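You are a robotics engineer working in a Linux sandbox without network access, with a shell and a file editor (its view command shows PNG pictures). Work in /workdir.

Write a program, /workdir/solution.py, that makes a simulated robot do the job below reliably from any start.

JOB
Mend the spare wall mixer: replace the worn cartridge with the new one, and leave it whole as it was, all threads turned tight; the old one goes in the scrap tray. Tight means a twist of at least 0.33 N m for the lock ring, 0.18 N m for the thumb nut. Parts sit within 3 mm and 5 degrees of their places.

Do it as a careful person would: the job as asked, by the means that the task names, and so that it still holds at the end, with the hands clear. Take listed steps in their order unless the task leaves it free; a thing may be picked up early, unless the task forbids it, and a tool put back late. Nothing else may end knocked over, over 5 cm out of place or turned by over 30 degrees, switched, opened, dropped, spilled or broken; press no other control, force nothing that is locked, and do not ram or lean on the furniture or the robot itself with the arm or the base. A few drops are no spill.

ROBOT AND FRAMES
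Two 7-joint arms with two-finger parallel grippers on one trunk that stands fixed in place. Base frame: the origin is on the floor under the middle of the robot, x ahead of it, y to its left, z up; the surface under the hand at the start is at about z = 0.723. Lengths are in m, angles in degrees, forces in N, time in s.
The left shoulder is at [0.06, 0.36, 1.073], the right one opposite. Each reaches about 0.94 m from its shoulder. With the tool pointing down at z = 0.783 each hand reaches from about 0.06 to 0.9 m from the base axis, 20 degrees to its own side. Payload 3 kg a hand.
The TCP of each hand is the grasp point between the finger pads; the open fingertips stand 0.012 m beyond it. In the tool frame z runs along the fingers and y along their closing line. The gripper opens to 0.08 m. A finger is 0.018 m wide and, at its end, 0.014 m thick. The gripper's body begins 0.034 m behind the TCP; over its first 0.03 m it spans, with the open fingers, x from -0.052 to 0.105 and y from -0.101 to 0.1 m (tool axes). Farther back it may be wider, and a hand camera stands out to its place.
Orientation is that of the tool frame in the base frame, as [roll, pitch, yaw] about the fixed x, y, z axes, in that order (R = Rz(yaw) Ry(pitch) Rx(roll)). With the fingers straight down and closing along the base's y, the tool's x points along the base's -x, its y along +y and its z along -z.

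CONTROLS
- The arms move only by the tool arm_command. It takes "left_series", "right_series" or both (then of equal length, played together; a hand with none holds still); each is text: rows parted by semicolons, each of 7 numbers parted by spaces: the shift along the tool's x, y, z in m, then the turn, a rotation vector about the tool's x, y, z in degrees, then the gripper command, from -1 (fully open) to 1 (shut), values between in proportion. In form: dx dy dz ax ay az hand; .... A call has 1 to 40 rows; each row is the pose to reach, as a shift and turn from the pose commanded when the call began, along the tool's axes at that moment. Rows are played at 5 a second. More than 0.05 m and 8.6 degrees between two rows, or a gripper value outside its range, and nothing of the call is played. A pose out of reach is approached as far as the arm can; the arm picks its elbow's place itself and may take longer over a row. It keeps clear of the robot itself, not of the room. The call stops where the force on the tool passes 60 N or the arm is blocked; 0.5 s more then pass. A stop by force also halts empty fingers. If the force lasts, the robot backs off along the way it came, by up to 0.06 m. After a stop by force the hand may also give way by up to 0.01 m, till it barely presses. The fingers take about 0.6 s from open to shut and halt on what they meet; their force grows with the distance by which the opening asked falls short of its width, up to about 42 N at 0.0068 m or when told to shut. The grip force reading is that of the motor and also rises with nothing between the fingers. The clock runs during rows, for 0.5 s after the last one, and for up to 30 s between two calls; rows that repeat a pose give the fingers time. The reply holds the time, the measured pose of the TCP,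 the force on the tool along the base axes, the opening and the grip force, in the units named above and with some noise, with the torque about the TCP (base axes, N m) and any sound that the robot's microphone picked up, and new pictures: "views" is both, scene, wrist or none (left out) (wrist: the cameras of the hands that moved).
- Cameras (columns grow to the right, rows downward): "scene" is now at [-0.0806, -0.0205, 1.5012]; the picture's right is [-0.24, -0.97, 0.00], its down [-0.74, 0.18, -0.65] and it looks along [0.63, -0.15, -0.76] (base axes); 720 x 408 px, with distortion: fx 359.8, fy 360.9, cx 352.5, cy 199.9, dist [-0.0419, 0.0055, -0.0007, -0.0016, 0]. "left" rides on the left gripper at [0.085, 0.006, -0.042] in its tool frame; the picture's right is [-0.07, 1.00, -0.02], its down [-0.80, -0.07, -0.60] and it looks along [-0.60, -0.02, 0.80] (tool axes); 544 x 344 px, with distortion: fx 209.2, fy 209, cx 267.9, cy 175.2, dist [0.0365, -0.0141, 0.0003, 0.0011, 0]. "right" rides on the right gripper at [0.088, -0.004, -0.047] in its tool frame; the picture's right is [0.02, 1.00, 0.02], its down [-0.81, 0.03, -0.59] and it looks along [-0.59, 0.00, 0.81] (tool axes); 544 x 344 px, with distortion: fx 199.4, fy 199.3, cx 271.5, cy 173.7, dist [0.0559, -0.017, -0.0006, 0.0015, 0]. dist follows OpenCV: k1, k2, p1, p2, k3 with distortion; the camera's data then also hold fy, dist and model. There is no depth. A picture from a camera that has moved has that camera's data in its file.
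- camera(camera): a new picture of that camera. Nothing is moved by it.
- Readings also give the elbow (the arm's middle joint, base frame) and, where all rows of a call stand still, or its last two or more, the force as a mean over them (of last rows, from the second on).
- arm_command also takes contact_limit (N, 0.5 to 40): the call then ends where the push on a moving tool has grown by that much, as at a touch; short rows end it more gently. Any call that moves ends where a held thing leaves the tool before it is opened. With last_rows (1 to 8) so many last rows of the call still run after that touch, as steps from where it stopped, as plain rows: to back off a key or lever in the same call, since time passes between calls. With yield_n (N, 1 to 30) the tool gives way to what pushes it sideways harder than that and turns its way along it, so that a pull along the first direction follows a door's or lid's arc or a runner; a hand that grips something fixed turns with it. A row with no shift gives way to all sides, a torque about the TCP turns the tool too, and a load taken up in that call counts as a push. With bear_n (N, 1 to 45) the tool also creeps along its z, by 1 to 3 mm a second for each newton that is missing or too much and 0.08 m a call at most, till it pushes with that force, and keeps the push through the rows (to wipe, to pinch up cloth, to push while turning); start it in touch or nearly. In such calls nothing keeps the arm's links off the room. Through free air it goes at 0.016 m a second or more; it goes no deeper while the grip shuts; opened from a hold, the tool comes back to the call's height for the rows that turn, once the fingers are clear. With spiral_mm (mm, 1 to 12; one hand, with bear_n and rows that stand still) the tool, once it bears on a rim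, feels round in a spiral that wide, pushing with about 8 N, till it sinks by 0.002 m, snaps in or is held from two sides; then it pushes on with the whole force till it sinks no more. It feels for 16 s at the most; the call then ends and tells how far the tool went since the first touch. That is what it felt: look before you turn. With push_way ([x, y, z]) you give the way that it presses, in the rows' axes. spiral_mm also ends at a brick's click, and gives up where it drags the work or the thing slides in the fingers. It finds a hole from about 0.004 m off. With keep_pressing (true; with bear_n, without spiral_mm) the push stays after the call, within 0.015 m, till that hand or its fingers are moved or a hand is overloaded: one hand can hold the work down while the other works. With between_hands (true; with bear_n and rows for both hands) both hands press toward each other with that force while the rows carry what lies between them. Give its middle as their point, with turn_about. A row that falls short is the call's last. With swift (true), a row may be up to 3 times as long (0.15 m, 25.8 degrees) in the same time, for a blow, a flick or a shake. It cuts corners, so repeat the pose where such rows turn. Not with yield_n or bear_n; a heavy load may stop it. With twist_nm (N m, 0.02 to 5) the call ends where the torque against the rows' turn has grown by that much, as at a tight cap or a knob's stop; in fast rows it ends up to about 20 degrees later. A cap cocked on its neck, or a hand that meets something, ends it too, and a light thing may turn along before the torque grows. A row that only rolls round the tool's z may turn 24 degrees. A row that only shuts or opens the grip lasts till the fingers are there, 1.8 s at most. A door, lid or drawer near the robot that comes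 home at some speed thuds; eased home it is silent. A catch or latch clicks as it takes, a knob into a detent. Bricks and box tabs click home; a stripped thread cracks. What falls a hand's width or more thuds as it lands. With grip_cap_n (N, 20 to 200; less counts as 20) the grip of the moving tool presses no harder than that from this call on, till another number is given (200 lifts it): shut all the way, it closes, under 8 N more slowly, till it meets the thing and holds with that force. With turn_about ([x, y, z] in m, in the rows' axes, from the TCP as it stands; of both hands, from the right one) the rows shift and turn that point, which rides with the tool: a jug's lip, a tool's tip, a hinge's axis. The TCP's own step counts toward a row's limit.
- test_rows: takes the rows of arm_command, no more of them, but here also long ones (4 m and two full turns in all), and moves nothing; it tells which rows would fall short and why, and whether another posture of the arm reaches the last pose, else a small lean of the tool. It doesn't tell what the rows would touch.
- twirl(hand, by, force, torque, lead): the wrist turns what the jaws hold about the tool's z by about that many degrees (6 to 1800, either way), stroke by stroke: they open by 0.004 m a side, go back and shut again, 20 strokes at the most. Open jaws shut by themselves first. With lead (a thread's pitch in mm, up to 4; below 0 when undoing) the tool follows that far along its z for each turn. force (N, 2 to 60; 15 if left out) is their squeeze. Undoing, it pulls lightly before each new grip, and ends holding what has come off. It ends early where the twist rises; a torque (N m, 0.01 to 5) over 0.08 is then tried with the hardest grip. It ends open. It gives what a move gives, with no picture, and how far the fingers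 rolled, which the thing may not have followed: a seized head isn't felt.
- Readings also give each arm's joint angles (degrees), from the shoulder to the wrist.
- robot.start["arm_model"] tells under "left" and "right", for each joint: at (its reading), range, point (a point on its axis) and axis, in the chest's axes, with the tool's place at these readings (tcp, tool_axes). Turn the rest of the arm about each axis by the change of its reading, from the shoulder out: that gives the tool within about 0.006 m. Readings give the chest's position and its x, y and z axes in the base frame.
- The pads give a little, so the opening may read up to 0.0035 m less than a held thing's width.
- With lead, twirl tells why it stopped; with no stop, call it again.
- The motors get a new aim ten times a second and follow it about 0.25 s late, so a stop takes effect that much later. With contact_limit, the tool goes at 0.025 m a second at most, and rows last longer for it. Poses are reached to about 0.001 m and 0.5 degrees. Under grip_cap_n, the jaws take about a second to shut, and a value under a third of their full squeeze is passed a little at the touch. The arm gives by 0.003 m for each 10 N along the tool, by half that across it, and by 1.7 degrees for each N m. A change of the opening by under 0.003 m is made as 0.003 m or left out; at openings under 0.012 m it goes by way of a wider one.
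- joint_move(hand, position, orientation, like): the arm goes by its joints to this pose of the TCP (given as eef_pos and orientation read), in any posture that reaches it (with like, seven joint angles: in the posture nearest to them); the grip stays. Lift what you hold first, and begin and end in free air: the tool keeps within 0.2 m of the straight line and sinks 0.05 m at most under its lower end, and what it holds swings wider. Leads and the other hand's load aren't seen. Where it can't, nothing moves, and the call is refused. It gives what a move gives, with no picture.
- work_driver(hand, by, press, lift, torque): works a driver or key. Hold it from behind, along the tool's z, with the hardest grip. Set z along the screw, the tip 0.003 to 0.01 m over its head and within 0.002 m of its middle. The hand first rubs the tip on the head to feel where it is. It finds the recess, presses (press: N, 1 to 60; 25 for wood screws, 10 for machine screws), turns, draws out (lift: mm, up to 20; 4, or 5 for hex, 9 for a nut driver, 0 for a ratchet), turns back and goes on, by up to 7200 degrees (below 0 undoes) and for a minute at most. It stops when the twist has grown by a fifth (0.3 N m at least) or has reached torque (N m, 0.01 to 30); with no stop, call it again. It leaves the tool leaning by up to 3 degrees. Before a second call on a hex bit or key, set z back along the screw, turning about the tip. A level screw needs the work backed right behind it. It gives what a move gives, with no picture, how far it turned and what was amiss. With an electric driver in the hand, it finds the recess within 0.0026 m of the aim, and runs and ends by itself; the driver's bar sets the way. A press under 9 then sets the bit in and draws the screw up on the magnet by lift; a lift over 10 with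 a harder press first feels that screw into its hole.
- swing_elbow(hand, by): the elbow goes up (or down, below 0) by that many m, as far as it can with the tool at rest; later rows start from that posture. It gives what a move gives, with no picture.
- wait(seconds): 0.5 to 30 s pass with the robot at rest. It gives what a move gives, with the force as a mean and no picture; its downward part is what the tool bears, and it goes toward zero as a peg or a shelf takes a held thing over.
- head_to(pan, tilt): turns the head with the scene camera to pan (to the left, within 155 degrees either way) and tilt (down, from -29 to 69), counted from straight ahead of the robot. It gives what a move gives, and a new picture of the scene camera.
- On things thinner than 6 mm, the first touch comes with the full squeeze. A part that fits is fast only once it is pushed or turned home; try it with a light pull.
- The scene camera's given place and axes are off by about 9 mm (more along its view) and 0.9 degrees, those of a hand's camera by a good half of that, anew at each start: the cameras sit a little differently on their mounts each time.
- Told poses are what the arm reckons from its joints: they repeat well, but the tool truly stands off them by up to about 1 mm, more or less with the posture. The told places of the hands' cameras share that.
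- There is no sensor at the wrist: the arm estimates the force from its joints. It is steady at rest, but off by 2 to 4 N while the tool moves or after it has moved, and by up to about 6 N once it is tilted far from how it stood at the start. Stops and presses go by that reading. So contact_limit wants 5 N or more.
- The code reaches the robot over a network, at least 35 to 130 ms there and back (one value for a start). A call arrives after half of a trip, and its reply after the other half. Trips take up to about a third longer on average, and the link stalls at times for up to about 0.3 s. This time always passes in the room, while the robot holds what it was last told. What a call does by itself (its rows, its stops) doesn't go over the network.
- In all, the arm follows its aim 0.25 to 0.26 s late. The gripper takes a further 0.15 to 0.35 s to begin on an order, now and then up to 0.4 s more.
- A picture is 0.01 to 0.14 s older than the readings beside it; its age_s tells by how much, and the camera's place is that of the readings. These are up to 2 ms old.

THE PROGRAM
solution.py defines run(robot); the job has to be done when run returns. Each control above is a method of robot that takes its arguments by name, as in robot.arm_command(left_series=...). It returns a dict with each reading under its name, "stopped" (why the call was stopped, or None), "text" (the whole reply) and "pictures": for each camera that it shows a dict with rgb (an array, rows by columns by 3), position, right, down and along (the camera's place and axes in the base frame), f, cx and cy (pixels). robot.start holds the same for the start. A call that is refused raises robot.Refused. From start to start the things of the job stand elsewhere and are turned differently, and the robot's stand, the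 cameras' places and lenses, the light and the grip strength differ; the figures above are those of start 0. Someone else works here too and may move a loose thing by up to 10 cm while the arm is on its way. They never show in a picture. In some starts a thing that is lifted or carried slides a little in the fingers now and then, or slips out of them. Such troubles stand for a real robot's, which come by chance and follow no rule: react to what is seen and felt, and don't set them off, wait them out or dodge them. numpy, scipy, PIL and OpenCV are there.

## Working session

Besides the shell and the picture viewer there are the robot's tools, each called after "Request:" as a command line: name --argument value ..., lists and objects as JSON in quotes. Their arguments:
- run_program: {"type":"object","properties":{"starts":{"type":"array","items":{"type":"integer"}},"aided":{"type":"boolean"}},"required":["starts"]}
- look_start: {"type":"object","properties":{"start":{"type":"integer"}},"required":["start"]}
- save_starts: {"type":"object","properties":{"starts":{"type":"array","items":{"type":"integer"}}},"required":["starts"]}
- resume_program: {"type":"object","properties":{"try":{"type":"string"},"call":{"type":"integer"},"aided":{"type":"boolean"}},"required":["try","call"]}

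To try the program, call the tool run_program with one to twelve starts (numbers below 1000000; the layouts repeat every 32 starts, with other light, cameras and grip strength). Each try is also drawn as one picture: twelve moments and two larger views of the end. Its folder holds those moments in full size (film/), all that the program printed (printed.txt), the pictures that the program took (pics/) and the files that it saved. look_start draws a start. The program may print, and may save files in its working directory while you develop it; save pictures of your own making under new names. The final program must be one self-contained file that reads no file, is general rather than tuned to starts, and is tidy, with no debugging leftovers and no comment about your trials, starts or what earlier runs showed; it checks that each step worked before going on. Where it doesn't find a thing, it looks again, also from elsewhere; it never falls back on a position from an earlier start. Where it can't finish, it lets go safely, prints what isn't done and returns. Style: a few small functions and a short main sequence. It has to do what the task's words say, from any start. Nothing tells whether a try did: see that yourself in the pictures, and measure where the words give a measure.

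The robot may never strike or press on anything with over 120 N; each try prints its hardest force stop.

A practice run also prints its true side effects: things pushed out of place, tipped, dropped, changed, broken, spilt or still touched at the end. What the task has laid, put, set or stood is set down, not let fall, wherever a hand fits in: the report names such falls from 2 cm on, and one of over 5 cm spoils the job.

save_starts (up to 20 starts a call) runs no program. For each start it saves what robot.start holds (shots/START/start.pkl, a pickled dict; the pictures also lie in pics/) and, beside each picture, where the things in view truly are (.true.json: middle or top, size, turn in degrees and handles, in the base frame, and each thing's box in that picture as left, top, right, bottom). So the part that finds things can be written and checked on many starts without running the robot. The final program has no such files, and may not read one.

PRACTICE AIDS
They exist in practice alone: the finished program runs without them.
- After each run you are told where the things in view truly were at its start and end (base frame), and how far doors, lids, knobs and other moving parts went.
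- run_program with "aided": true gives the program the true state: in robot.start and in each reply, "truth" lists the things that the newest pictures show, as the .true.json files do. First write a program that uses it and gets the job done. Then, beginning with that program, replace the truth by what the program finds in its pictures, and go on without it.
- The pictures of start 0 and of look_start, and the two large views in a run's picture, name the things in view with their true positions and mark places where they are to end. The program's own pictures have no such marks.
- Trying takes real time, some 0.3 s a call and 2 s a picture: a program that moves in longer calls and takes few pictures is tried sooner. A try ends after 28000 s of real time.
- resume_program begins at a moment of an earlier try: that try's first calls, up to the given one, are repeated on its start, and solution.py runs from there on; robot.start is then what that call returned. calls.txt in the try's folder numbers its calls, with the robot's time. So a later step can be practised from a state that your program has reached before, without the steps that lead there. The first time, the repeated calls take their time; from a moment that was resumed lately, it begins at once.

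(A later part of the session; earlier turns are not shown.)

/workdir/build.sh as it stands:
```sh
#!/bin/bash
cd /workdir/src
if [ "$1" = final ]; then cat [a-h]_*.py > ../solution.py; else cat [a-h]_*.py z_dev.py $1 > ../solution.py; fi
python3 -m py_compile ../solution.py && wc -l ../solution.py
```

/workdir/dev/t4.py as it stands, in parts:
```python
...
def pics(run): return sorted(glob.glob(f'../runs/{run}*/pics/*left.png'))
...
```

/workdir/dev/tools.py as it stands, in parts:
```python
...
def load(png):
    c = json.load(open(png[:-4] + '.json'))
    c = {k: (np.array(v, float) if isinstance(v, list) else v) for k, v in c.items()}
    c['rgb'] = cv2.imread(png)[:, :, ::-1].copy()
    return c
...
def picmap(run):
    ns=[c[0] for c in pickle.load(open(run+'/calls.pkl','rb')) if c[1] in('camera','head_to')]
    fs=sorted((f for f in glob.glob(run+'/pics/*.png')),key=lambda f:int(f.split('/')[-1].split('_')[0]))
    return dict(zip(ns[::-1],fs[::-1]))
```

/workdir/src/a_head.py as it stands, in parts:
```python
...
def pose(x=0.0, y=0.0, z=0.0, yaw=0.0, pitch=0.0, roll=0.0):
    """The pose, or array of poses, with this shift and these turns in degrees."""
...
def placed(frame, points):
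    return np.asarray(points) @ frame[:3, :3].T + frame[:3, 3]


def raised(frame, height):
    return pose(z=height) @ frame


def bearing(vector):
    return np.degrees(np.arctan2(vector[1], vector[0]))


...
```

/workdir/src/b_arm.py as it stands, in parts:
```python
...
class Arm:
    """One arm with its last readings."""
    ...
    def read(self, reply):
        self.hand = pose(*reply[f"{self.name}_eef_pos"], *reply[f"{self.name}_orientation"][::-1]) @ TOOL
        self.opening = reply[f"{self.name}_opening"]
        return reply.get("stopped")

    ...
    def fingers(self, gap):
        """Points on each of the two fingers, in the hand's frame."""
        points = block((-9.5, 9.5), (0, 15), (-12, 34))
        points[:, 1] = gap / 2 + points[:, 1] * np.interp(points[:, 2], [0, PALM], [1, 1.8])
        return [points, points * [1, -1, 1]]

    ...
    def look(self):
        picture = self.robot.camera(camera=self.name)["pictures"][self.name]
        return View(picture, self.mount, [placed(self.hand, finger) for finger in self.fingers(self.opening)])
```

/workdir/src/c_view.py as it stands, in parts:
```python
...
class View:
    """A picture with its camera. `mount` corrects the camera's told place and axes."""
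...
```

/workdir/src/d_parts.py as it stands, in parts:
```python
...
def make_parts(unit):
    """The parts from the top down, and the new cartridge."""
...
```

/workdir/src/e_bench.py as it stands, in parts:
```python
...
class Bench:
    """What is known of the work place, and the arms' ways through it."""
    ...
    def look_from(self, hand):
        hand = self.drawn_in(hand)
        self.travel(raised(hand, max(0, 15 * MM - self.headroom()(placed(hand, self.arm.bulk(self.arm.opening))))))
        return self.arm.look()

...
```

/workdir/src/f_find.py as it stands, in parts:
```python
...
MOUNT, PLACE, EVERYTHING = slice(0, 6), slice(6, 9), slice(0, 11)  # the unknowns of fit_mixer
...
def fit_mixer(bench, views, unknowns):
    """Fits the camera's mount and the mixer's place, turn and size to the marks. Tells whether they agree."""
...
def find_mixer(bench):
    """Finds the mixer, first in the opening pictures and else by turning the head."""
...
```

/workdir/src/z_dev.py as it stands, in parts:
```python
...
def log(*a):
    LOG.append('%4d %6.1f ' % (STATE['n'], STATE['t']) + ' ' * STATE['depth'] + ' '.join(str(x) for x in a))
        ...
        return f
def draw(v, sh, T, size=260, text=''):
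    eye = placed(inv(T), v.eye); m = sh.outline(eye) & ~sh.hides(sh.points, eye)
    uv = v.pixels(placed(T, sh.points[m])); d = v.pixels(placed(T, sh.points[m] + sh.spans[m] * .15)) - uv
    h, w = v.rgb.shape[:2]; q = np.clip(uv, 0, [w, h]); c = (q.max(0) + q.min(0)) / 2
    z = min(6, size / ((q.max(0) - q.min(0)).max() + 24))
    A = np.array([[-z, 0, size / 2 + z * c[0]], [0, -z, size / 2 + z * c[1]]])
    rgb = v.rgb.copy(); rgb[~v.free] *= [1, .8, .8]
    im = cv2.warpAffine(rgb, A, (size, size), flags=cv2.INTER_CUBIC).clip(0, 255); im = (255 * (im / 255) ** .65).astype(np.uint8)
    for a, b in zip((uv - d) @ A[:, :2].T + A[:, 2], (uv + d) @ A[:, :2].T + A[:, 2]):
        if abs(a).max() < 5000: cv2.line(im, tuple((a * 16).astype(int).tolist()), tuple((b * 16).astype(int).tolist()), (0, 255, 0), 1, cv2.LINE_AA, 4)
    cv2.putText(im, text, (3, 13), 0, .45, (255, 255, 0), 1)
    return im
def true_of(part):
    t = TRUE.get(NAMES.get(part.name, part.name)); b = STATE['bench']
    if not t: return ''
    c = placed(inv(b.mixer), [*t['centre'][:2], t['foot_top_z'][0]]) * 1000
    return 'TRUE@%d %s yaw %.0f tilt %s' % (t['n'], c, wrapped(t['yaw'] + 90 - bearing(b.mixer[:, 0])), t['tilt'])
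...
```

Request:
run_program --starts '[0,1,8,15,22,30]' --aided true

```text
start 0: the program ran to its end; ended at 462 s after 173 calls; force stops 0; side effects: mx worn is still touched; picture: runs/016_start0/film.png
truly, at the start (base frame, m): new cartridge middle [0.553, -0.01, 0.76], turned -176.0 degrees; cover sleeve middle [0.647, 0.049, 0.81], turned -96.0 degrees; mixer lever middle [0.612, 0.053, 0.837], turned -96.0 degrees; thumb nut middle [0.647, 0.049, 0.857], turned 34.0 degrees; scrap top [0.615, -0.297, 0.727], turned -96.0 degrees; scrap tray middle [0.615, -0.297, 0.737], turned -96.0 degrees
truly, at the end (base frame, m): new cartridge middle [0.553, -0.01, 0.76], turned -176.0 degrees; cover sleeve middle [0.482, 0.225, 0.74], turned -81.0 degrees; mixer lever middle [0.634, 0.272, 0.734], turned -96.0 degrees; lock ring middle [0.443, 0.027, 0.736], turned -72.0 degrees; thumb nut middle [0.513, 0.121, 0.732], turned -155.0 degrees; worn cartridge middle [0.348, 0.519, 1.064], turned -90.0 degrees; scrap top [0.615, -0.297, 0.727], turned -96.0 degrees
Not done: the jaws did not close on the worn cartridge.
calls 173 time 461.9 cpu 12

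start 1: the program ran to its end; ended at 299 s after 134 calls; force stops 0; side effects: none; picture: runs/016_start1/film.png
truly, at the start (base frame, m): new cartridge middle [0.764, -0.144, 0.767], turned -176.0 degrees; cover sleeve middle [0.711, 0.023, 0.823], turned -102.0 degrees; mixer lever middle [0.674, 0.031, 0.852], turned -102.0 degrees; thumb nut middle [0.711, 0.023, 0.876], turned 26.0 degrees; scrap top [0.588, -0.141, 0.73], turned 125.0 degrees; scrap tray middle [0.588, -0.141, 0.74], turned 125.0 degrees
truly, at the end (base frame, m): 
Not done: the left arm stopped in row 4 (left hand): the held thing left the tool; the commanded pose is now the measured one.
calls 134 time 299.5 cpu 9

start 8: the program ran to its end; ended at 448 s after 142 calls; force stops 0; side effects: none; picture: runs/016_start8/film.png
truly, at the start (base frame, m): new cartridge middle [0.696, -0.317, 0.77], turned -172.0 degrees; cover sleeve middle [0.73, -0.136, 0.826], turned -105.0 degrees; mixer lever middle [0.693, -0.127, 0.857], turned -105.0 degrees; thumb nut middle [0.73, -0.136, 0.878], turned -105.0 degrees; scrap top [0.724, -0.425, 0.733], turned -100.0 degrees; scrap tray middle [0.724, -0.425, 0.742], turned -100.0 degrees
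truly, at the end (base frame, m): new cartridge middle [0.696, -0.317, 0.77], turned -172.0 degrees; cover sleeve middle [0.621, 0.077, 0.747], turned -105.0 degrees; mixer lever middle [0.528, -0.143, 0.74], turned -75.0 degrees; lock ring middle [0.73, -0.136, 0.832], turned 57.0 degrees; thumb nut middle [0.591, -0.037, 0.739], turned -98.0 degrees; worn cartridge middle [0.728, -0.136, 0.839], turned -105.0 degrees; scrap top [0.724, -0.425, 0.733], turned -100.0 degrees
Not done: the lock ring did not come off its thread.
calls 142 time 448.2 cpu 10

start 15: the program ran to its end; ended at 260 s after 104 calls; force stops 0; side effects: none; picture: runs/016_start15/film.png
truly, at the start (base frame, m): new cartridge middle [0.733, 0.009, 0.764], turned -67.0 degrees; cover sleeve middle [0.622, 0.172, 0.818], turned -80.0 degrees; mixer lever middle [0.586, 0.165, 0.845], turned -80.0 degrees; thumb nut middle [0.622, 0.172, 0.869], turned 133.0 degrees; scrap top [0.621, -0.121, 0.729], turned -139.0 degrees; scrap tray middle [0.621, -0.121, 0.739], turned -139.0 degrees
truly, at the end (base frame, m): new cartridge middle [0.733, 0.009, 0.764], turned -67.0 degrees; cover sleeve middle [0.622, 0.172, 0.818], turned -80.0 degrees; mixer lever middle [0.451, 0.139, 0.736], turned -110.0 degrees; lock ring middle [0.622, 0.172, 0.816], turned -80.0 degrees; thumb nut middle [0.47, 0.226, 0.734], turned 130.0 degrees; worn cartridge middle [0.62, 0.172, 0.83], turned -80.0 degrees; scrap top [0.621, -0.121, 0.729], turned -139.0 degrees
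Not done: the fingers met something beside the cover sleeve.
calls 104 time 259.7 cpu 8

start 22: the program ran to its end; ended at 567 s after 225 calls; force stops 0; side effects: mx cartridge is still touched; picture: runs/016_start22/film.png
truly, at the start (base frame, m): new cartridge middle [0.787, -0.174, 0.752], turned 101.0 degrees; cover sleeve middle [0.743, 0.025, 0.803], turned -99.0 degrees; mixer lever middle [0.708, 0.03, 0.832], turned -99.0 degrees; thumb nut middle [0.743, 0.025, 0.851], turned -99.0 degrees; scrap top [0.702, -0.318, 0.718], turned -108.0 degrees; scrap tray middle [0.702, -0.318, 0.728], turned -108.0 degrees
truly, at the end (base frame, m): new cartridge middle [0.36, -0.518, 1.065], turned 91.0 degrees; cover sleeve middle [0.76, 0.266, 0.731], turned -99.0 degrees; mixer lever middle [0.567, 0.033, 0.724], turned -99.0 degrees; lock ring middle [0.635, 0.244, 0.727], turned 82.0 degrees; thumb nut middle [0.617, 0.127, 0.723], turned 81.0 degrees; worn cartridge middle [0.694, -0.316, 0.756], turned -93.0 degrees; scrap top [0.702, -0.318, 0.718], turned -108.0 degrees
Not done: the jaws did not close on the new cartridge.
calls 225 time 566.3 cpu 16

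start 30: the program ran to its end; ended at 417 s after 165 calls; force stops 0; side effects: mx worn is still touched; picture: runs/016_start30/film.png
truly, at the start (base frame, m): new cartridge middle [0.583, 0.063, 0.764], turned 33.0 degrees; cover sleeve middle [0.719, 0.262, 0.816], turned -77.0 degrees; mixer lever middle [0.685, 0.254, 0.843], turned -77.0 degrees; thumb nut middle [0.719, 0.262, 0.865], turned -69.0 degrees; scrap top [0.805, -0.004, 0.73], turned 56.0 degrees
truly, at the end (base frame, m): new cartridge middle [0.583, 0.063, 0.764], turned 33.0 degrees; cover sleeve middle [0.666, 0.495, 0.743], turned -62.0 degrees; mixer lever middle [0.552, 0.214, 0.737], turned -89.0 degrees; lock ring middle [0.559, 0.43, 0.74], turned 102.0 degrees; thumb nut middle [0.566, 0.31, 0.735], turned 111.0 degrees; worn cartridge middle [0.352, 0.52, 1.061], turned -90.0 degrees; scrap top [0.805, -0.004, 0.73], turned 56.0 degrees
Not done: the jaws did not close on the worn cartridge.
calls 165 time 416.9 cpu 12
```

```bash
cd /workdir/runs; cat > ../dev/lg <<'E'
#!/bin/bash
# lg RUN from to
awk -v a=${2:-0} -v b=${3:-99999} '($1+0>=a && $1+0<=b) || $1+0==0' /workdir/runs/$1/log.txt | grep -v "measure -> True\| locate " | sed -e 's/  */ /g; s/\[ /[/g; s/fit_outline -> /FIT /; s/arm_command //; s/stopped in row [0-9]* ([a-z]* hand): //; s/.hand.: .[a-z]*., //; s/.contact_limit.: //; s/the commanded pose is now the measured one//' | cut -c1-${W:-200}
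E
chmod +x ../dev/lg; ../dev/lg 016_start0 100; echo; ../dev/lg 016_start1 118 | head -9; echo; ../dev/lg 016_start8 100|head -22; echo; ../dev/lg 016_start15 95 | head -8;  echo; ../dev/lg 016_start22 170
```

```text
 101 261.9 FIT cover sleeve x3 0.46 at [0.5 -0.1 71.2 -0. -1. -0.2] moved [0.5 -0.1 -0.1 -0. -1. -0.2] TRUE@101 [0.2 -0.5 71.6] yaw -1 tilt 0 
 101 261.9 park cover sleeve
 101 261.9 choose_grip -> left [0.2 -0. 104. -15. 0. 0. ] w 50.2 
 103 264.1 FIT cover sleeve x1 0.40 at [-0. -0.1 71.1 -0. 0. 0. ] moved [-0.3 -0.1 0. -0. 0. 0. ] TRUE@103 [0.2 -0.5 71.6] yaw -1 tilt 0 
 105 267.6 . {10} z 104.1 open 69.8 F [0.8, 0.8, 0.7] 
 107 270.2 grasp -> opening 50.4 
 108 274.4 . {40} z 175.3 open 50.4 F [0.4, 0.7, -0.8] 
 111 280.2 . {12} z 132.1 open 50.4 F [-0.6, 1.2, -0.3] 
 113 281.0 FIT cover sleeve x1 0.68 at [-181. 159.9 101.6 15. -0.2 0.5] moved [-1.3 0.3 1.4 -0. -0. 0.1] TRUE@113 [-179.6 159.4 101.6] yaw 14 tilt 0 
 113 281.0 set_down [-180. 160. 0. 15. 0. 0.]
 115 285.4 . {6} z 33.0 open 50.4 F [0.1, 0.8, 0.4] TOUCH
 117 288.1 . {6} z 30.4 open 60.5 F [0.6, 1.0, 0.1] 
 121 293.4 take_off lock ring
 124 299.4 . {12} z 141.5 open 79.9 F [0.0, -0.5, 0.9] 
 131 309.6 FIT lock ring x3 0.47 at [-0.6 0.5 73.9 0. 1.2 0.8] moved [-0.6 0.5 -0. 0. 1.2 0.8] TRUE@131 [0.2 -0.5 74.6] yaw -156 tilt 0 
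 131 309.6 park lock ring
 131 309.6 choose_grip -> left [-0.4 0.3 104.1 -15. 0. 0. ] w 41.8 
 133 311.6 FIT lock ring x1 0.53 at [-0.4 0. 73.9 0. 0. 0. ] moved [-0. -0.3 0. 0. 0. 0. ] TRUE@133 [0.2 -0.5 74.6] yaw -156 tilt 0 
 135 314.9 . {10} z 104.0 open 61.9 F [0.2, 0.3, -0.5] 
 139 319.1 grasp -> opening 42.1 
 140 387.1 . twirl {'force': 40, 'by': -1800, 'lead': -1.5, 'torque': 1.2} z 108.8 open 64.1 F [-1.7, 0.3, 0.3] -840.0 
 141 405.5 . twirl {'force': 40, 'by': -1800, 'lead': -1.5, 'torque': 1.2} z 113.8 open 41.8 F [-0.2, -0.3, -0.8] -180.0 it has come off its thread and is still held
 142 409.8 . {40} z 182.9 open 41.8 F [0.0, 0.8, -1.4] 
 144 416.6 . {12} z 130.2 open 41.8 F [0.4, 0.8, -1.4] 
 146 417.4 FIT lock ring x1 0.74 at [-201.4 -39.8 100.4 -0.3 0.8 -0.3] moved [-1.6 -0.3 1. 0. 0.8 -0.4] TRUE@146 [-200. -39.4 99.6] yaw 23 tilt 1 
 146 417.4 set_down [-200. -40. 0. -0. 0. 0.]
 148 422.0 . {6} z 31.2 open 41.8 F [0.3, 1.2, 0.4] TOUCH
 150 424.6 . {6} z 28.0 open 51.8 F [0.5, 1.2, 0.1] 
 154 430.4 scrap worn cartridge
 162 444.2 FIT worn cartridge x3 0.44 at [-0.1 0.2 62.7 0.5 -0.1 0.5] moved [-0.1 0.2 0.4 0.5 -0.1 0.5] TRUE@162 [-1.8 -0.6 62.6] yaw -1 tilt 0 
 162 444.2 choose_grip -> left [-0.1 0.1 118.1 0.5 -30. 0. ] w 8.1 
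 165 448.1 FIT worn cartridge x1 0.45 at [0. -0.6 62.7 0.5 0. 0. ] moved [0.1 -0.7 0. -0. 0. 0. ] TRUE@165 [-1.8 -0.6 62.6] yaw -1 tilt 0 
 167 452.6 . {10} z 117.8 open 28.4 F [-1.9, 1.5, 0.7] 
 171 456.4 !! grasp the jaws did not close on the worn cartridge
 171 456.4 !! scrap the jaws did not close on the worn cartridge

 121 278.6 FIT cover sleeve x3 0.45 at [-0.6 -0.5 79.4 0. 0.3 -0.7] moved [-0.6 -0.5 -0.4 0. 0.3 -0.7] TRUE@121 [-0.4 -0.5 79.9] yaw -0 tilt 0 
 121 278.6 park cover sleeve
 121 278.6 choose_grip -> left [-0.5 -0.3 120.1 0. 0. 0. ] w 56.2 
 124 281.6 FIT cover sleeve x1 0.39 at [0.1 -0. 79.4 0. 0. 0. ] moved [0.6 0.3 0. 0. 0. 0. ] TRUE@124 [-0.4 -0.5 79.9] yaw -0 tilt 0 
 126 285.0 . {10} z 119.4 open 76.0 F [-0.8, 0.5, 1.0] 
 130 289.2 grasp -> opening 55.3 
 131 293.8 . {40} z 199.0 open 55.3 F [0.1, -0.4, -1.1] 
 133 295.9 . {} z 207.4 open 11.2 F [-0.3, -1.1, -0.3] the held thing left the tool; 
 133 295.9 !! park the left arm the held thing left the tool; 

 100 279.6 FIT cover sleeve x3 0.42 at [0.3 0.2 78.5 -0. -0.3 0.1] moved [0.3 0.2 -1.1 -0. -0.3 0.1] TRUE@100 [0.7 0.2 81.4] yaw -0 tilt 0 
 100 279.6 park cover sleeve
 100 279.6 choose_grip -> right [0.2 0.2 119.1 30. 0. 0. ] w 56.1 
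 102 281.4 FIT cover sleeve x1 0.39 at [0.2 0.1 78.5 -0. 0. 0. ] moved [-0. -0.1 0. 0. 0. 0. ] TRUE@102 [0.7 0.2 81.4] yaw -0 tilt 0 
 104 284.8 . {10} z 118.8 open 75.9 F [0.0, 0.2, 0.6] 
 108 288.7 grasp -> opening 56.3 
 109 293.2 . {40} z 198.3 open 56.3 F [-1.0, -0.5, -0.6] 
 112 299.3 . {12} z 141.1 open 56.3 F [-0.6, -0.5, -0.3] 
 114 300.0 FIT cover sleeve x1 0.67 at [-161.8 179.1 101.3 0. -0.1 -0.2] moved [-1.6 -1.3 1.5 -0. -0. -0.1] TRUE@114 [-160.2 179.8 103.4] yaw -0 tilt 0 
 114 300.0 set_down [-160. 180. 0. 0. 0. 0.]
 116 304.4 . {6} z 40.5 open 56.3 F [-1.4, 0.5, 0.6] TOUCH
 118 306.9 . {6} z 37.8 open 66.1 F [-1.2, 0.1, 0.8] 
 122 312.5 take_off lock ring
 130 326.1 FIT lock ring x3 0.52 at [-0.3 -0.7 81.6 -0. 0.8 -0.9] moved [-0.3 -0.7 -1.1 -0. 0.8 -0.9] TRUE@130 [0.7 0.2 84.4] yaw 124 tilt 0 
 130 326.1 park lock ring
 130 326.1 choose_grip -> right [-0.1 -0.5 119.1 30. 0. 0. ] w 46.8 
 132 327.9 FIT lock ring x1 0.54 at [0.2 0.4 81.6 -0. 0. 0. ] moved [0.3 0.9 0. 0. 0. 0. ] TRUE@132 [0.7 0.2 84.4] yaw 124 tilt 0 
 134 330.7 . {10} z 119.1 open 66.4 F [-0.9, 0.0, 1.0] 
 138 334.6 grasp -> opening 46.8 
 139 402.2 . twirl {'force': 40, 'by': -1800, 'lead': -1.5, 'torque': 1.2} z 124.6 open 70.6 F [-1.4, -1.0, 0.0] -940.0 
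 140 443.4 . twirl {'force': 40, 'by': -1800, 'lead': -1.5, 'torque': 1.2} z 127.1 open 70.0 F [-0.7, -0.3, -1.0] -247.0 the twist at the wrist rose to the torque asked for
 140 443.4 !! park the lock ring did not come off its thread

 97 247.1 FIT cover sleeve x3 0.44 at [1.1 -0.6 74.3 -0. -1.3 -1.5] moved [1.1 -0.6 -1. -0. -1.3 -1.5] TRUE@97 [-0.9 0.1 76.7] yaw -0 tilt 0 
 97 247.1 park cover sleeve
 97 247.1 choose_grip -> left [0.7 -0.2 110.8 -15. 0. 0. ] w 53.0 
 99 249.1 FIT cover sleeve x1 0.41 at [0.3 0.6 74.3 -0. 0. 0. ] moved [-0.4 0.8 0. 0. 0. 0. ] TRUE@99 [-0.9 0.1 76.7] yaw -0 tilt 0 
 101 253.0 . {10} z 111.6 open 72.5 F [0.5, 0.8, 0.9] TOUCH
 101 253.0 !! grasp the fingers met something beside the cover sleeve
 101 253.0 !! park the fingers met something beside the cover sleeve
 101 253.0 !! take_off the fingers met something beside the cover sleeve

 170 471.0 . {6} z 35.2 open 42.2 F [-0.5, 0.8, 0.5] TOUCH
 172 473.7 . {6} z 32.5 open 52.4 F [0.8, 1.7, 1.3] 
 176 479.5 scrap worn cartridge
 184 493.6 FIT worn cartridge x3 0.33 at [-0. 0.2 65.3 0.8 0.2 0.2] moved [-0. 0.2 0.7 0.8 0.2 0.2] TRUE@184 [-1.5 -1. 65.7] yaw -0 tilt 0 
 184 493.6 choose_grip -> right [0. 0.1 122.1 0.8 -10. 0. ] w 8.4 
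 189 507.8 FIT worn cartridge x1 0.41 at [-1. -0.9 65.3 0.8 0. 0. ] moved [-1. -1. 0. -0. 0. 0.] TRUE@189 [-1.5 -1. 65.7] yaw -0 tilt 0 
 191 512.9 . {10} z 123.0 open 28.2 F [0.2, 0.1, 0.1] 
 195 516.8 grasp -> opening 8.2 
 196 518.9 . {40} z 149.1 open 8.2 F [0.2, -0.8, -0.5] 
 199 522.5 FIT worn cartridge x1 0.41 at [3.7 -345.3 102.8 3.7 4.2 -0.2] moved [-0.7 -1.7 -0.3 -1.6 3.9 -0.4] TRUE@199 [4.2 -345.3 103.7] yaw 5 tilt 2 
 199 522.5 spot_tray -> [699.3 -318.1 711.3 -18.4] true [[0.702, -0.318, 0.728], -108.0] 
 199 522.5 set_down [5.8 -344.5 4. 5.5 0. 0. ]
 201 527.0 . {6} z 65.3 open 8.2 F [-0.2, -0.1, 1.1] TOUCH
 203 529.7 . {6} z 62.7 open 18.0 F [-0.2, 0.0, 1.5] 
 207 535.3 fit new cartridge
 214 548.0 FIT new cartridge x3 0.36 at [73.7 -191.2 0.1 9. 0. 0. ] moved [-0.2 -0.4 0.1 0. 0. 0. ] TRUE@214 [74.9 -190.4 2.7] yaw -160 tilt 0 
 214 548.0 FIT new cartridge x3 0.40 at [73.7 -191. 0.2 -161.3 0. 0. ] moved [-0.1 -0.2 0. 0.8 0. 0. ] TRUE@214 [74.9 -190.4 2.7] yaw -160 tilt 0 
 214 548.0 choose_grip -> None 
 214 548.0 park new cartridge
 214 548.0 choose_grip -> right [73.7 -191. 57. 18.7 0. 0. ] w 8.4 
 217 551.8 FIT new cartridge x1 0.42 at [73.4 -191. 0.2 -161.3 0. 0. ] moved [0.3 -0.1 0. -0. 0. 0. ] TRUE@217 [74.9 -190.4 2.7] yaw -160 tilt 0 
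 219 556.9 . {10} z 56.7 open 28.9 F [0.7, 0.3, 0.3] 
 223 560.6 !! grasp the jaws did not close on the new cartridge
 223 560.6 !! park the jaws did not close on the new cartridge
 223 560.6 !! fit the jaws did not close on the new cartridge
```

```bash
cd /workdir/dev; cat > cl.py <<'E'
import pickle,sys
run,a,b=sys.argv[1],int(sys.argv[2]),int(sys.argv[3]); name=sys.argv[4] if len(sys.argv)>4 else '-'
for c in pickle.load(open(f'/workdir/runs/{run}/calls.pkl','rb')):
    if not a<=c[0]<=b: continue
    r=c[3]; h=c[2].get('hand') or c[2].get('camera') or ('left' if 'left_series' in c[2] else 'right')
    t=[(x.get('centre'),x.get('tilt'),x['yaw']) for x in r.get('truth') or [] if name in x['name']]
    print(c[0],r.get('time'),c[1][:5],h[0],*[r.get(h+k) for k in('_eef_pos','_orientation','_opening','_grasp_force','_wrist_force') if h+k in r],*t,*[l[:110] for l in r['text'].split('\n') if not l.startswith(('time','left_','right_','chest','head pan','left joints','right joints','taken'))])
E
python3 cl.py 016_start0 169 172 worn; python3 cl.py 016_start22 222 224 new;  python3 cl.py 016_start30 162 164 worn; python3 cl.py 016_start1 130 134 sleeve; python3 cl.py 016_start8 138 141 ring; head -qn1 ../runs/01[46]_start*/log.txt
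```

```text
169 454.3 arm_c l [0.6469, 0.0488, 0.8405] [-179.7, 29.9, 174.9] 0.0284 0.0 [-1.6, 1.5, 0.6] ([0.645, 0.049, 0.822], 0, -96.0)
170 455.2 arm_c l [0.6475, 0.0506, 0.8406] [179.8, 29.9, 175.3] 0.0284 0.1 [-1.9, 1.6, 0.8] ([0.645, 0.049, 0.822], 0, -96.0)
171 456.4 arm_c l [0.6473, 0.0503, 0.8406] [179.7, 29.9, 175.2] 0.0151 42.0 [-2.0, 2.2, 1.1] ([0.645, 0.05, 0.822], 1, -96.0)
172 457.8 arm_c l [0.647, 0.0495, 0.8892] [179.9, 30.1, 175.2] 0.0151 42.3 [-2.3, 1.6, -0.3] ([0.645, 0.049, 0.87], 1, -96.0)
222 559.4 arm_c r [0.786, -0.1749, 0.7689] [-180.0, 0.0, -170.3] 0.0289 0.1 [0.2, 0.7, -0.4] ([0.787, -0.174, 0.752], 0, 101.0)
223 560.6 arm_c r [0.7858, -0.1749, 0.768] [-180.0, 0.0, -170.3] 0.0156 46.7 [0.4, 0.4, 0.1] ([0.787, -0.174, 0.752], 0, 101.0)
224 562.1 arm_c r [0.7853, -0.1741, 0.8217] [-180.0, 0.0, -170.3] 0.0156 47.6 [0.4, -0.1, -0.5] ([0.786, -0.173, 0.806], 0, 101.0)
162 411.0 arm_c l [0.7204, 0.2621, 0.8476] [-179.7, 19.8, -167.8] 0.0285 0.0 [-0.9, -0.5, -1.2] ([0.718, 0.261, 0.828], 0, -77.0)
163 412.1 arm_c l [0.7206, 0.2617, 0.8474] [-179.7, 19.8, -167.8] 0.0152 43.2 [-0.2, 0.6, 0.2] ([0.718, 0.261, 0.828], 0, -77.0)
164 413.5 arm_c l [0.7196, 0.2615, 0.8961] [-179.7, 19.8, -167.9] 0.0082 42.6 [-2.6, 0.0, -0.4] ([0.717, 0.261, 0.874], 1, -78.0)
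130 289.2 arm_c l [0.7108, 0.0237, 0.8452] [180.0, 0.3, 167.9] 0.0553 47.8 [0.3, -0.4, 0.4] ([0.711, 0.023, 0.823], 0, -102.0)
131 293.8 arm_c l [0.7107, 0.0236, 0.9241] [180.0, 0.3, 167.9] 0.0553 47.9 [0.1, -0.4, -1.1] ([0.711, 0.023, 0.902], 0, -102.0)
132 294.5 arm_c l [0.7106, 0.024, 0.9328] [179.9, 0.2, 167.9] 0.0553 47.3 [0.5, 1.1, -1.3] ([0.711, 0.023, 0.911], 0, -102.0)
133 295.9 arm_c l [0.6514, 0.1282, 0.9325] [-179.9, 0.4, 168.3] 0.0112 0.0 [-0.3, -1.1, -0.3] ([0.56, 0.138, 0.758], 116, -114.0) heard: thud stopped in row 4 (left hand): the held thing left the tool; the commanded pose is now the measured one
134 299.5 arm_c l [0.3588, 0.519, 1.08] [-179.8, -0.1, -180.0] 0.0 37.3 [0.1, -0.5, -0.2]
138 334.6 arm_c r [0.729, -0.1365, 0.8458] [179.7, 0.0, -164.7] 0.0468 37.1 [-0.3, 0.3, -0.3] ([0.73, -0.136, 0.826], 0, 19.0)
139 402.2 twirl r [0.7296, -0.1355, 0.8512] [179.2, -0.4, 55.2] 0.0706 0.0 [-1.4, -1.0, 0.0] ([0.73, -0.136, 0.831], 0, -122.0) fingers rolled: -940.0 strokes: 6
140 443.4 twirl r [0.7292, -0.1366, 0.8537] [-179.1, -0.1, -99.5] 0.07 0.1 [-0.7, -0.3, -1.0] ([0.73, -0.136, 0.832], 0, 57.0) fingers rolled: -247.0 strokes: 4 stopped: the twist at the wrist rose to the torque asked for
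141 444.2 arm_c r [0.7293, -0.1368, 0.8646] [-179.1, -0.1, -99.5] 0.07 0.2 [-0.7, -1.2, 0.4] ([0.73, -0.136, 0.832], 0, 57.0)
  15   20.4 fit_mixer -> True [646.78, 49.49, 723.24, -5.72] s 1.009 mount [-7.3 -2.5  1.9 -6.  -1.8 -1. ] 
  15   19.1 fit_mixer -> True [711.32, 23.46, 725.65, -11.94] s 1.127 mount [-1.7 -2.3  5.4 -1.7 -1.4 -6. ] 
  15   21.5 fit_mixer -> True [622.95, 171.97, 724.16, 10.49] s 1.078 mount [ 0.3 -0.7  6.9  1.5 -3.   3.2] 
  15   19.3 fit_mixer -> True [733.74, -137.11, 727.44, -14.64] s 1.050 mount [ -2.2   5.6  -2.7 -10.5  -4.7  -3.4] 
  15   20.4 fit_mixer -> True [646.85, 49.47, 722.42, -5.37] s 1.013 mount [-8.  -2.5  1.6 -6.7 -5.9  3.7] 
  15   18.9 fit_mixer -> True [711.45, 23.41, 725.07, -11.82] s 1.135 mount [-2.  -2.2  4.  -1.  -3.  -3.9] 
  15   21.3 fit_mixer -> True [622.89, 172.08, 724.29, 10.28] s 1.071 mount [ 0.8 -1.3  8.4  1.4 -1.2  0. ] 
  15   20.0 fit_mixer -> True [742.63, 25.75, 711.34, -8.96] s 1.050 mount [ 3.9 -0.3 -8.  -4.5 -1.8 -6.4] 
  16   21.1 fit_mixer -> True [720.08, 261.53, 725.87, 12.65] s 1.049 mount [ 3.   3.7 -0.8 -6.6  4.4 -0.8] 
  15   19.0 fit_mixer -> True [729.28, -136.02, 726.58, -14.97] s 1.133 mount [-1.5  4.7 -3.5 -7.6 -1.3 -5.4] 
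```

```bash
cd /workdir/src; cat > x1.py <<'E'
def survey_mixer(bench, unknowns):
    c = raised(bench.mixer, 0.05)
    heading = bench.arm.heading(c) - bearing(c[:, 0])
    up = pose(z=0.15)
    stands = [pose(z=.25), pose(y=.09, z=.17), pose(y=-.09, z=.17), pose(x=-.15, z=.1)]
    stands += [pose(pitch=-40) @ up, pose(roll=-35) @ up, pose(roll=35) @ up, pose(x=-.03,pitch=20) @ up]
    stands += [pose(yaw=heading + t) @ up for t in (-90, -45, 0, 45, 90)]
    stands += [pose(yaw=heading + t, pitch=-30) @ up for t in (70, -70)]
    views = []
    for s in stands:
        try: views.append(bench.look_from(c @ s))
        except Trouble as e: log(e); views.append(bench.arm.look())
    fit_mixer(bench, views, unknowns)
def _run(robot):
    find_mixer(Bench(robot))
E
../build.sh x1.py
```

```text
1018 ../solution.py
```

Request:
run_program --starts '[8,15,22,19,26,3]' --aided true

```text
start 8: the program ran to its end; ended at 39 s after 31 calls; force stops 0; side effects: none; picture: runs/017_start8/film.png
truly, at the start (base frame, m): new cartridge middle [0.696, -0.317, 0.77], turned -172.0 degrees; cover sleeve middle [0.73, -0.136, 0.826], turned -105.0 degrees; mixer lever middle [0.693, -0.127, 0.857], turned -105.0 degrees; thumb nut middle [0.73, -0.136, 0.878], turned -105.0 degrees; scrap top [0.724, -0.425, 0.733], turned -100.0 degrees; scrap tray middle [0.724, -0.425, 0.742], turned -100.0 degrees
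truly, at the end (base frame, m): new cartridge middle [0.696, -0.317, 0.77], turned -172.0 degrees; cover sleeve middle [0.73, -0.136, 0.826], turned -105.0 degrees; mixer lever middle [0.693, -0.127, 0.857], turned -105.0 degrees; thumb nut middle [0.73, -0.136, 0.878], turned -104.0 degrees; scrap top [0.724, -0.425, 0.733], turned -100.0 degrees; leaflet middle [1.041, -0.097, 0.856], turned -107.0 degrees; scrap tray middle [0.724, -0.425, 0.742], turned -100.0 degrees
calls 31 time 38.9 cpu 1

start 15: the program ran to its end; ended at 43 s after 31 calls; force stops 0; side effects: none; picture: runs/017_start15/film.png
truly, at the start (base frame, m): new cartridge middle [0.733, 0.009, 0.764], turned -67.0 degrees; cover sleeve middle [0.622, 0.172, 0.818], turned -80.0 degrees; mixer lever middle [0.586, 0.165, 0.845], turned -80.0 degrees; thumb nut middle [0.622, 0.172, 0.869], turned 133.0 degrees; scrap top [0.621, -0.121, 0.729], turned -139.0 degrees; scrap tray middle [0.621, -0.121, 0.739], turned -139.0 degrees
truly, at the end (base frame, m): new cartridge middle [0.733, 0.009, 0.764], turned -67.0 degrees; cover sleeve middle [0.622, 0.172, 0.818], turned -80.0 degrees; mixer lever middle [0.586, 0.165, 0.845], turned -80.0 degrees; thumb nut middle [0.622, 0.172, 0.869], turned 133.0 degrees; scrap top [0.621, -0.121, 0.729], turned -139.0 degrees; leaflet middle [0.875, 0.127, 0.854], turned -81.0 degrees; scrap tray middle [0.621, -0.121, 0.739], turned -139.0 degrees
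calls 31 time 42.8 cpu 1

start 22: the program ran to its end; ended at 43 s after 32 calls; force stops 0; side effects: none; picture: runs/017_start22/film.png
truly, at the start (base frame, m): new cartridge middle [0.787, -0.174, 0.752], turned 101.0 degrees; cover sleeve middle [0.743, 0.025, 0.803], turned -99.0 degrees; mixer lever middle [0.708, 0.03, 0.832], turned -99.0 degrees; thumb nut middle [0.743, 0.025, 0.851], turned -99.0 degrees; scrap top [0.702, -0.318, 0.718], turned -108.0 degrees; scrap tray middle [0.702, -0.318, 0.728], turned -108.0 degrees
truly, at the end (base frame, m): new cartridge middle [0.787, -0.174, 0.752], turned 101.0 degrees; cover sleeve middle [0.743, 0.025, 0.803], turned -99.0 degrees; mixer lever middle [0.708, 0.03, 0.832], turned -99.0 degrees; thumb nut middle [0.743, 0.025, 0.851], turned -99.0 degrees; scrap top [0.702, -0.318, 0.718], turned -108.0 degrees; leaflet middle [1.001, -0.083, 0.848], turned -110.0 degrees
calls 32 time 43.1 cpu 1

start 19: the program ran to its end; ended at 39 s after 31 calls; force stops 0; side effects: none; picture: runs/017_start19/film.png
truly, at the start (base frame, m): new cartridge middle [0.62, -0.237, 0.755], turned -74.0 degrees; cover sleeve middle [0.728, -0.03, 0.805], turned -105.0 degrees; mixer lever middle [0.695, -0.021, 0.832], turned -105.0 degrees; thumb nut middle [0.728, -0.03, 0.852], turned 62.0 degrees; scrap top [0.652, -0.364, 0.722], turned -100.0 degrees; scrap tray middle [0.652, -0.364, 0.731], turned -100.0 degrees
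truly, at the end (base frame, m): new cartridge middle [0.62, -0.237, 0.755], turned -74.0 degrees; cover sleeve middle [0.728, -0.03, 0.805], turned -105.0 degrees; mixer lever middle [0.695, -0.021, 0.832], turned -105.0 degrees; thumb nut middle [0.728, -0.03, 0.852], turned 62.0 degrees; scrap top [0.652, -0.364, 0.722], turned -100.0 degrees; scrap tray middle [0.652, -0.364, 0.731], turned -100.0 degrees; leaflet middle [1.064, -0.17, 0.853], turned -103.0 degrees
calls 31 time 38.8 cpu 2

start 26: the program ran to its end; ended at 46 s after 31 calls; force stops 0; side effects: none; picture: runs/017_start26/film.png
truly, at the start (base frame, m): new cartridge middle [0.764, 0.061, 0.771], turned 20.0 degrees; cover sleeve middle [0.615, 0.178, 0.826], turned -88.0 degrees; mixer lever middle [0.577, 0.177, 0.856], turned -88.0 degrees; thumb nut middle [0.615, 0.178, 0.878], turned 178.0 degrees; scrap top [0.62, -0.163, 0.733], turned -91.0 degrees; scrap tray middle [0.62, -0.163, 0.743], turned -91.0 degrees
truly, at the end (base frame, m): new cartridge middle [0.764, 0.061, 0.771], turned 20.0 degrees; cover sleeve middle [0.615, 0.178, 0.826], turned -88.0 degrees; mixer lever middle [0.577, 0.177, 0.856], turned -88.0 degrees; thumb nut middle [0.615, 0.178, 0.878], turned 178.0 degrees; scrap top [0.62, -0.163, 0.733], turned -91.0 degrees; leaflet middle [0.97, 0.231, 0.866], turned -83.0 degrees
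calls 31 time 45.7 cpu 1

start 3: the program ran to its end; ended at 44 s after 31 calls; force stops 0; side effects: none; picture: runs/017_start3/film.png
truly, at the start (base frame, m): new cartridge middle [0.632, -0.002, 0.764], turned 5.0 degrees; cover sleeve middle [0.619, 0.199, 0.813], turned -81.0 degrees; mixer lever middle [0.585, 0.193, 0.839], turned -81.0 degrees; thumb nut middle [0.619, 0.199, 0.859], turned 157.0 degrees; scrap top [0.685, -0.131, 0.731], turned -77.0 degrees; scrap tray middle [0.685, -0.131, 0.74], turned -77.0 degrees
truly, at the end (base frame, m): new cartridge middle [0.632, -0.002, 0.764], turned 5.0 degrees; cover sleeve middle [0.619, 0.199, 0.813], turned -81.0 degrees; mixer lever middle [0.585, 0.193, 0.839], turned -81.0 degrees; thumb nut middle [0.619, 0.199, 0.859], turned 157.0 degrees; scrap top [0.685, -0.131, 0.731], turned -77.0 degrees; leaflet middle [0.871, 0.304, 0.855], turned -87.0 degrees; scrap tray middle [0.685, -0.131, 0.74], turned -77.0 degrees
calls 31 time 43.5 cpu 2
```

```bash
cd /workdir/dev; cat > off.py <<'E'
import glob,pickle,time,sys
from tools import load,montage,picmap
exec(''.join(open(f).read() for f in sorted(glob.glob('/workdir/src/[a-h]_*.py'))))
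_src=open('/workdir/src/z_dev.py').read(); exec(_src[_src.index('def draw'):_src.index('def true_of')])
np.set_printoptions(precision=2,suppress=True,linewidth=200)
class FakeRobot:
    start=pickle.load(open('/workdir/shots/0/start.pkl','rb'))
class Run:
    def __init__(s,name):
        s.dir=glob.glob('/workdir/runs/'+name)[0]; s.name=s.dir.split('/')[-1]
        s.calls={c[0]:c for c in pickle.load(open(s.dir+'/calls.pkl','rb'))}; s.pics=picmap(s.dir)
    def view(s,n,mount='logged'):
        c=s.calls[n]; b=c[4]; cam=c[2].get('camera','scene')
        if cam=='scene': return View(load(s.pics[n]))
        arm=Arm(FakeRobot,cam)
        v=View(dict(load(s.pics[n]),n=n),b['mount'] if isinstance(mount,str) else mount,[placed(b['hand'],f) for f in arm.fingers(b['opening'])]); v.hand=b['hand']
        return v
    def bench(s,n):
        c=s.calls[n]; b=c[4]; B=Bench(FakeRobot); B.mixer,B.unit,B.tray,B.grip=b['mixer'],b['unit'],b['tray'],b['grip']
        B.arm=B.arms[c[2].get('camera')=='right' or 'right_series' in c[2]]; B.arm.mount=b['mount']; B.arm.hand=b['hand']; B.arm.opening=b['opening']
        B.parts=make_parts(B.unit)
        for p in B.parts:
            p.pose=b['poses'].get(p.name)
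            if p.name==b['held']: B.held=p
        B.arms.sort(key=lambda arm: norm(B.mixer[:3,3]-arm.shoulder))
        return B
    def truth(s,n=10**9):
        T={}
        for k,c in s.calls.items():
            if k<=n:
                for t in c[3].get('truth') or []: T[t['name'].replace('mixer ','')]=dict(t,n=k)
        return T
def runs(pat): return [Run(d.split('/')[-1]) for d in sorted(glob.glob('/workdir/runs/'+pat))]
E
cat > t7.py <<'E'
exec(open('off.py').read())
subs={'all':range(15),'13':range(13),'a':[0,1,2,3,4,5,6,8,10,12],'b':[0,1,2,3,4,7,8,12,13,14],'c':[0,1,2,3,5,6,8,12]}
for r in runs('017*'):
    ns=sorted(r.pics); T=r.truth(); tz=T['new cartridge']['foot_top_z'][0]; sl=T['cover sleeve']
    zs=(sum(sl['foot_top_z'])+sl['centre'][2])/3; tz=(sum(T['new cartridge']['foot_top_z'])+T['new cartridge']['centre'][2])/3-T['new cartridge']['size'][2]/2
    print(r.name,'true s %.3f %.3f'%((zs-tz)/.0863,T['lever']['size'][1]/.0932),end=' | ')
    V=[r.view(n,None) for n in ns]
    for k,sub in subs.items():
        B=r.bench(ns[0]); ok=fit_mixer(B,[V[i] for i in sub],EVERYTHING)
        print(k,'%.3f tz %.1f zs %.1f yaw %.1f'%(B.unit*1000,1000*(B.mixer[2,3]-tz),1000*(B.mixer[2,3]+86.3*B.unit-zs),bearing(B.mixer[:,0])-sl['yaw']-90),end=' | ')
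    print()
E
python3 t7.py; grep -h "short\|stopped" ../runs/017*/log.txt
```

```text
017_start15 true s 1.080 1.084 | all 1.075 tz -0.0 zs -0.4 yaw 0.3 | 13 1.075 tz -0.1 zs -0.5 yaw 0.3 | a 1.075 tz -0.3 zs -0.7 yaw 0.3 | b 1.075 tz 0.8 zs 0.4 yaw 0.3 | c 1.074 tz -0.3 zs -0.8 yaw 0.3 | 
017_start19 true s 1.008 1.019 | all 1.014 tz 0.9 zs 1.4 yaw 0.3 | 13 1.014 tz 1.2 zs 1.6 yaw 0.2 | a 1.014 tz 0.8 zs 1.3 yaw 0.4 | b 1.019 tz 0.6 zs 1.6 yaw 0.4 | c 1.013 tz 0.1 zs 0.5 yaw 0.4 | 
017_start22 true s 1.035 1.041 | all 1.037 tz -0.0 zs 0.1 yaw 0.0 | 13 1.036 tz -0.1 zs -0.0 yaw 0.0 | a 1.035 tz -0.1 zs -0.1 yaw 0.0 | b 1.037 tz 0.3 zs 0.5 yaw -0.0 | c 1.036 tz -0.2 zs -0.2 yaw 0.0 | 
017_start26 true s 1.112 1.127 | all 1.121 tz -0.1 zs 0.6 yaw -0.1 | 13 1.121 tz -0.3 zs 0.4 yaw -0.1 | a 1.121 tz -0.3 zs 0.5 yaw -0.1 | b 1.121 tz 0.3 zs 1.0 yaw -0.2 | c 1.121 tz -0.3 zs 0.4 yaw -0.1 | 
017_start3 true s 0.995 0.998 | all 0.993 tz 0.5 zs 0.3 yaw -0.1 | 13 0.993 tz 0.4 zs 0.3 yaw -0.1 | a 0.993 tz 0.4 zs 0.3 yaw -0.1 | b 0.993 tz 0.6 zs 0.4 yaw -0.1 | c 0.993 tz 0.5 zs 0.3 yaw -0.1 | 
017_start8 true s 1.126 1.137 | all 1.133 tz -0.9 zs -0.4 yaw 0.2 | 13 1.133 tz -1.3 zs -0.7 yaw 0.3 | a 1.134 tz -1.3 zs -0.6 yaw 0.3 | b 1.132 tz 0.1 zs 0.6 yaw 0.2 | c 1.132 tz -1.4 zs -0.8 yaw 0.3 | 
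```

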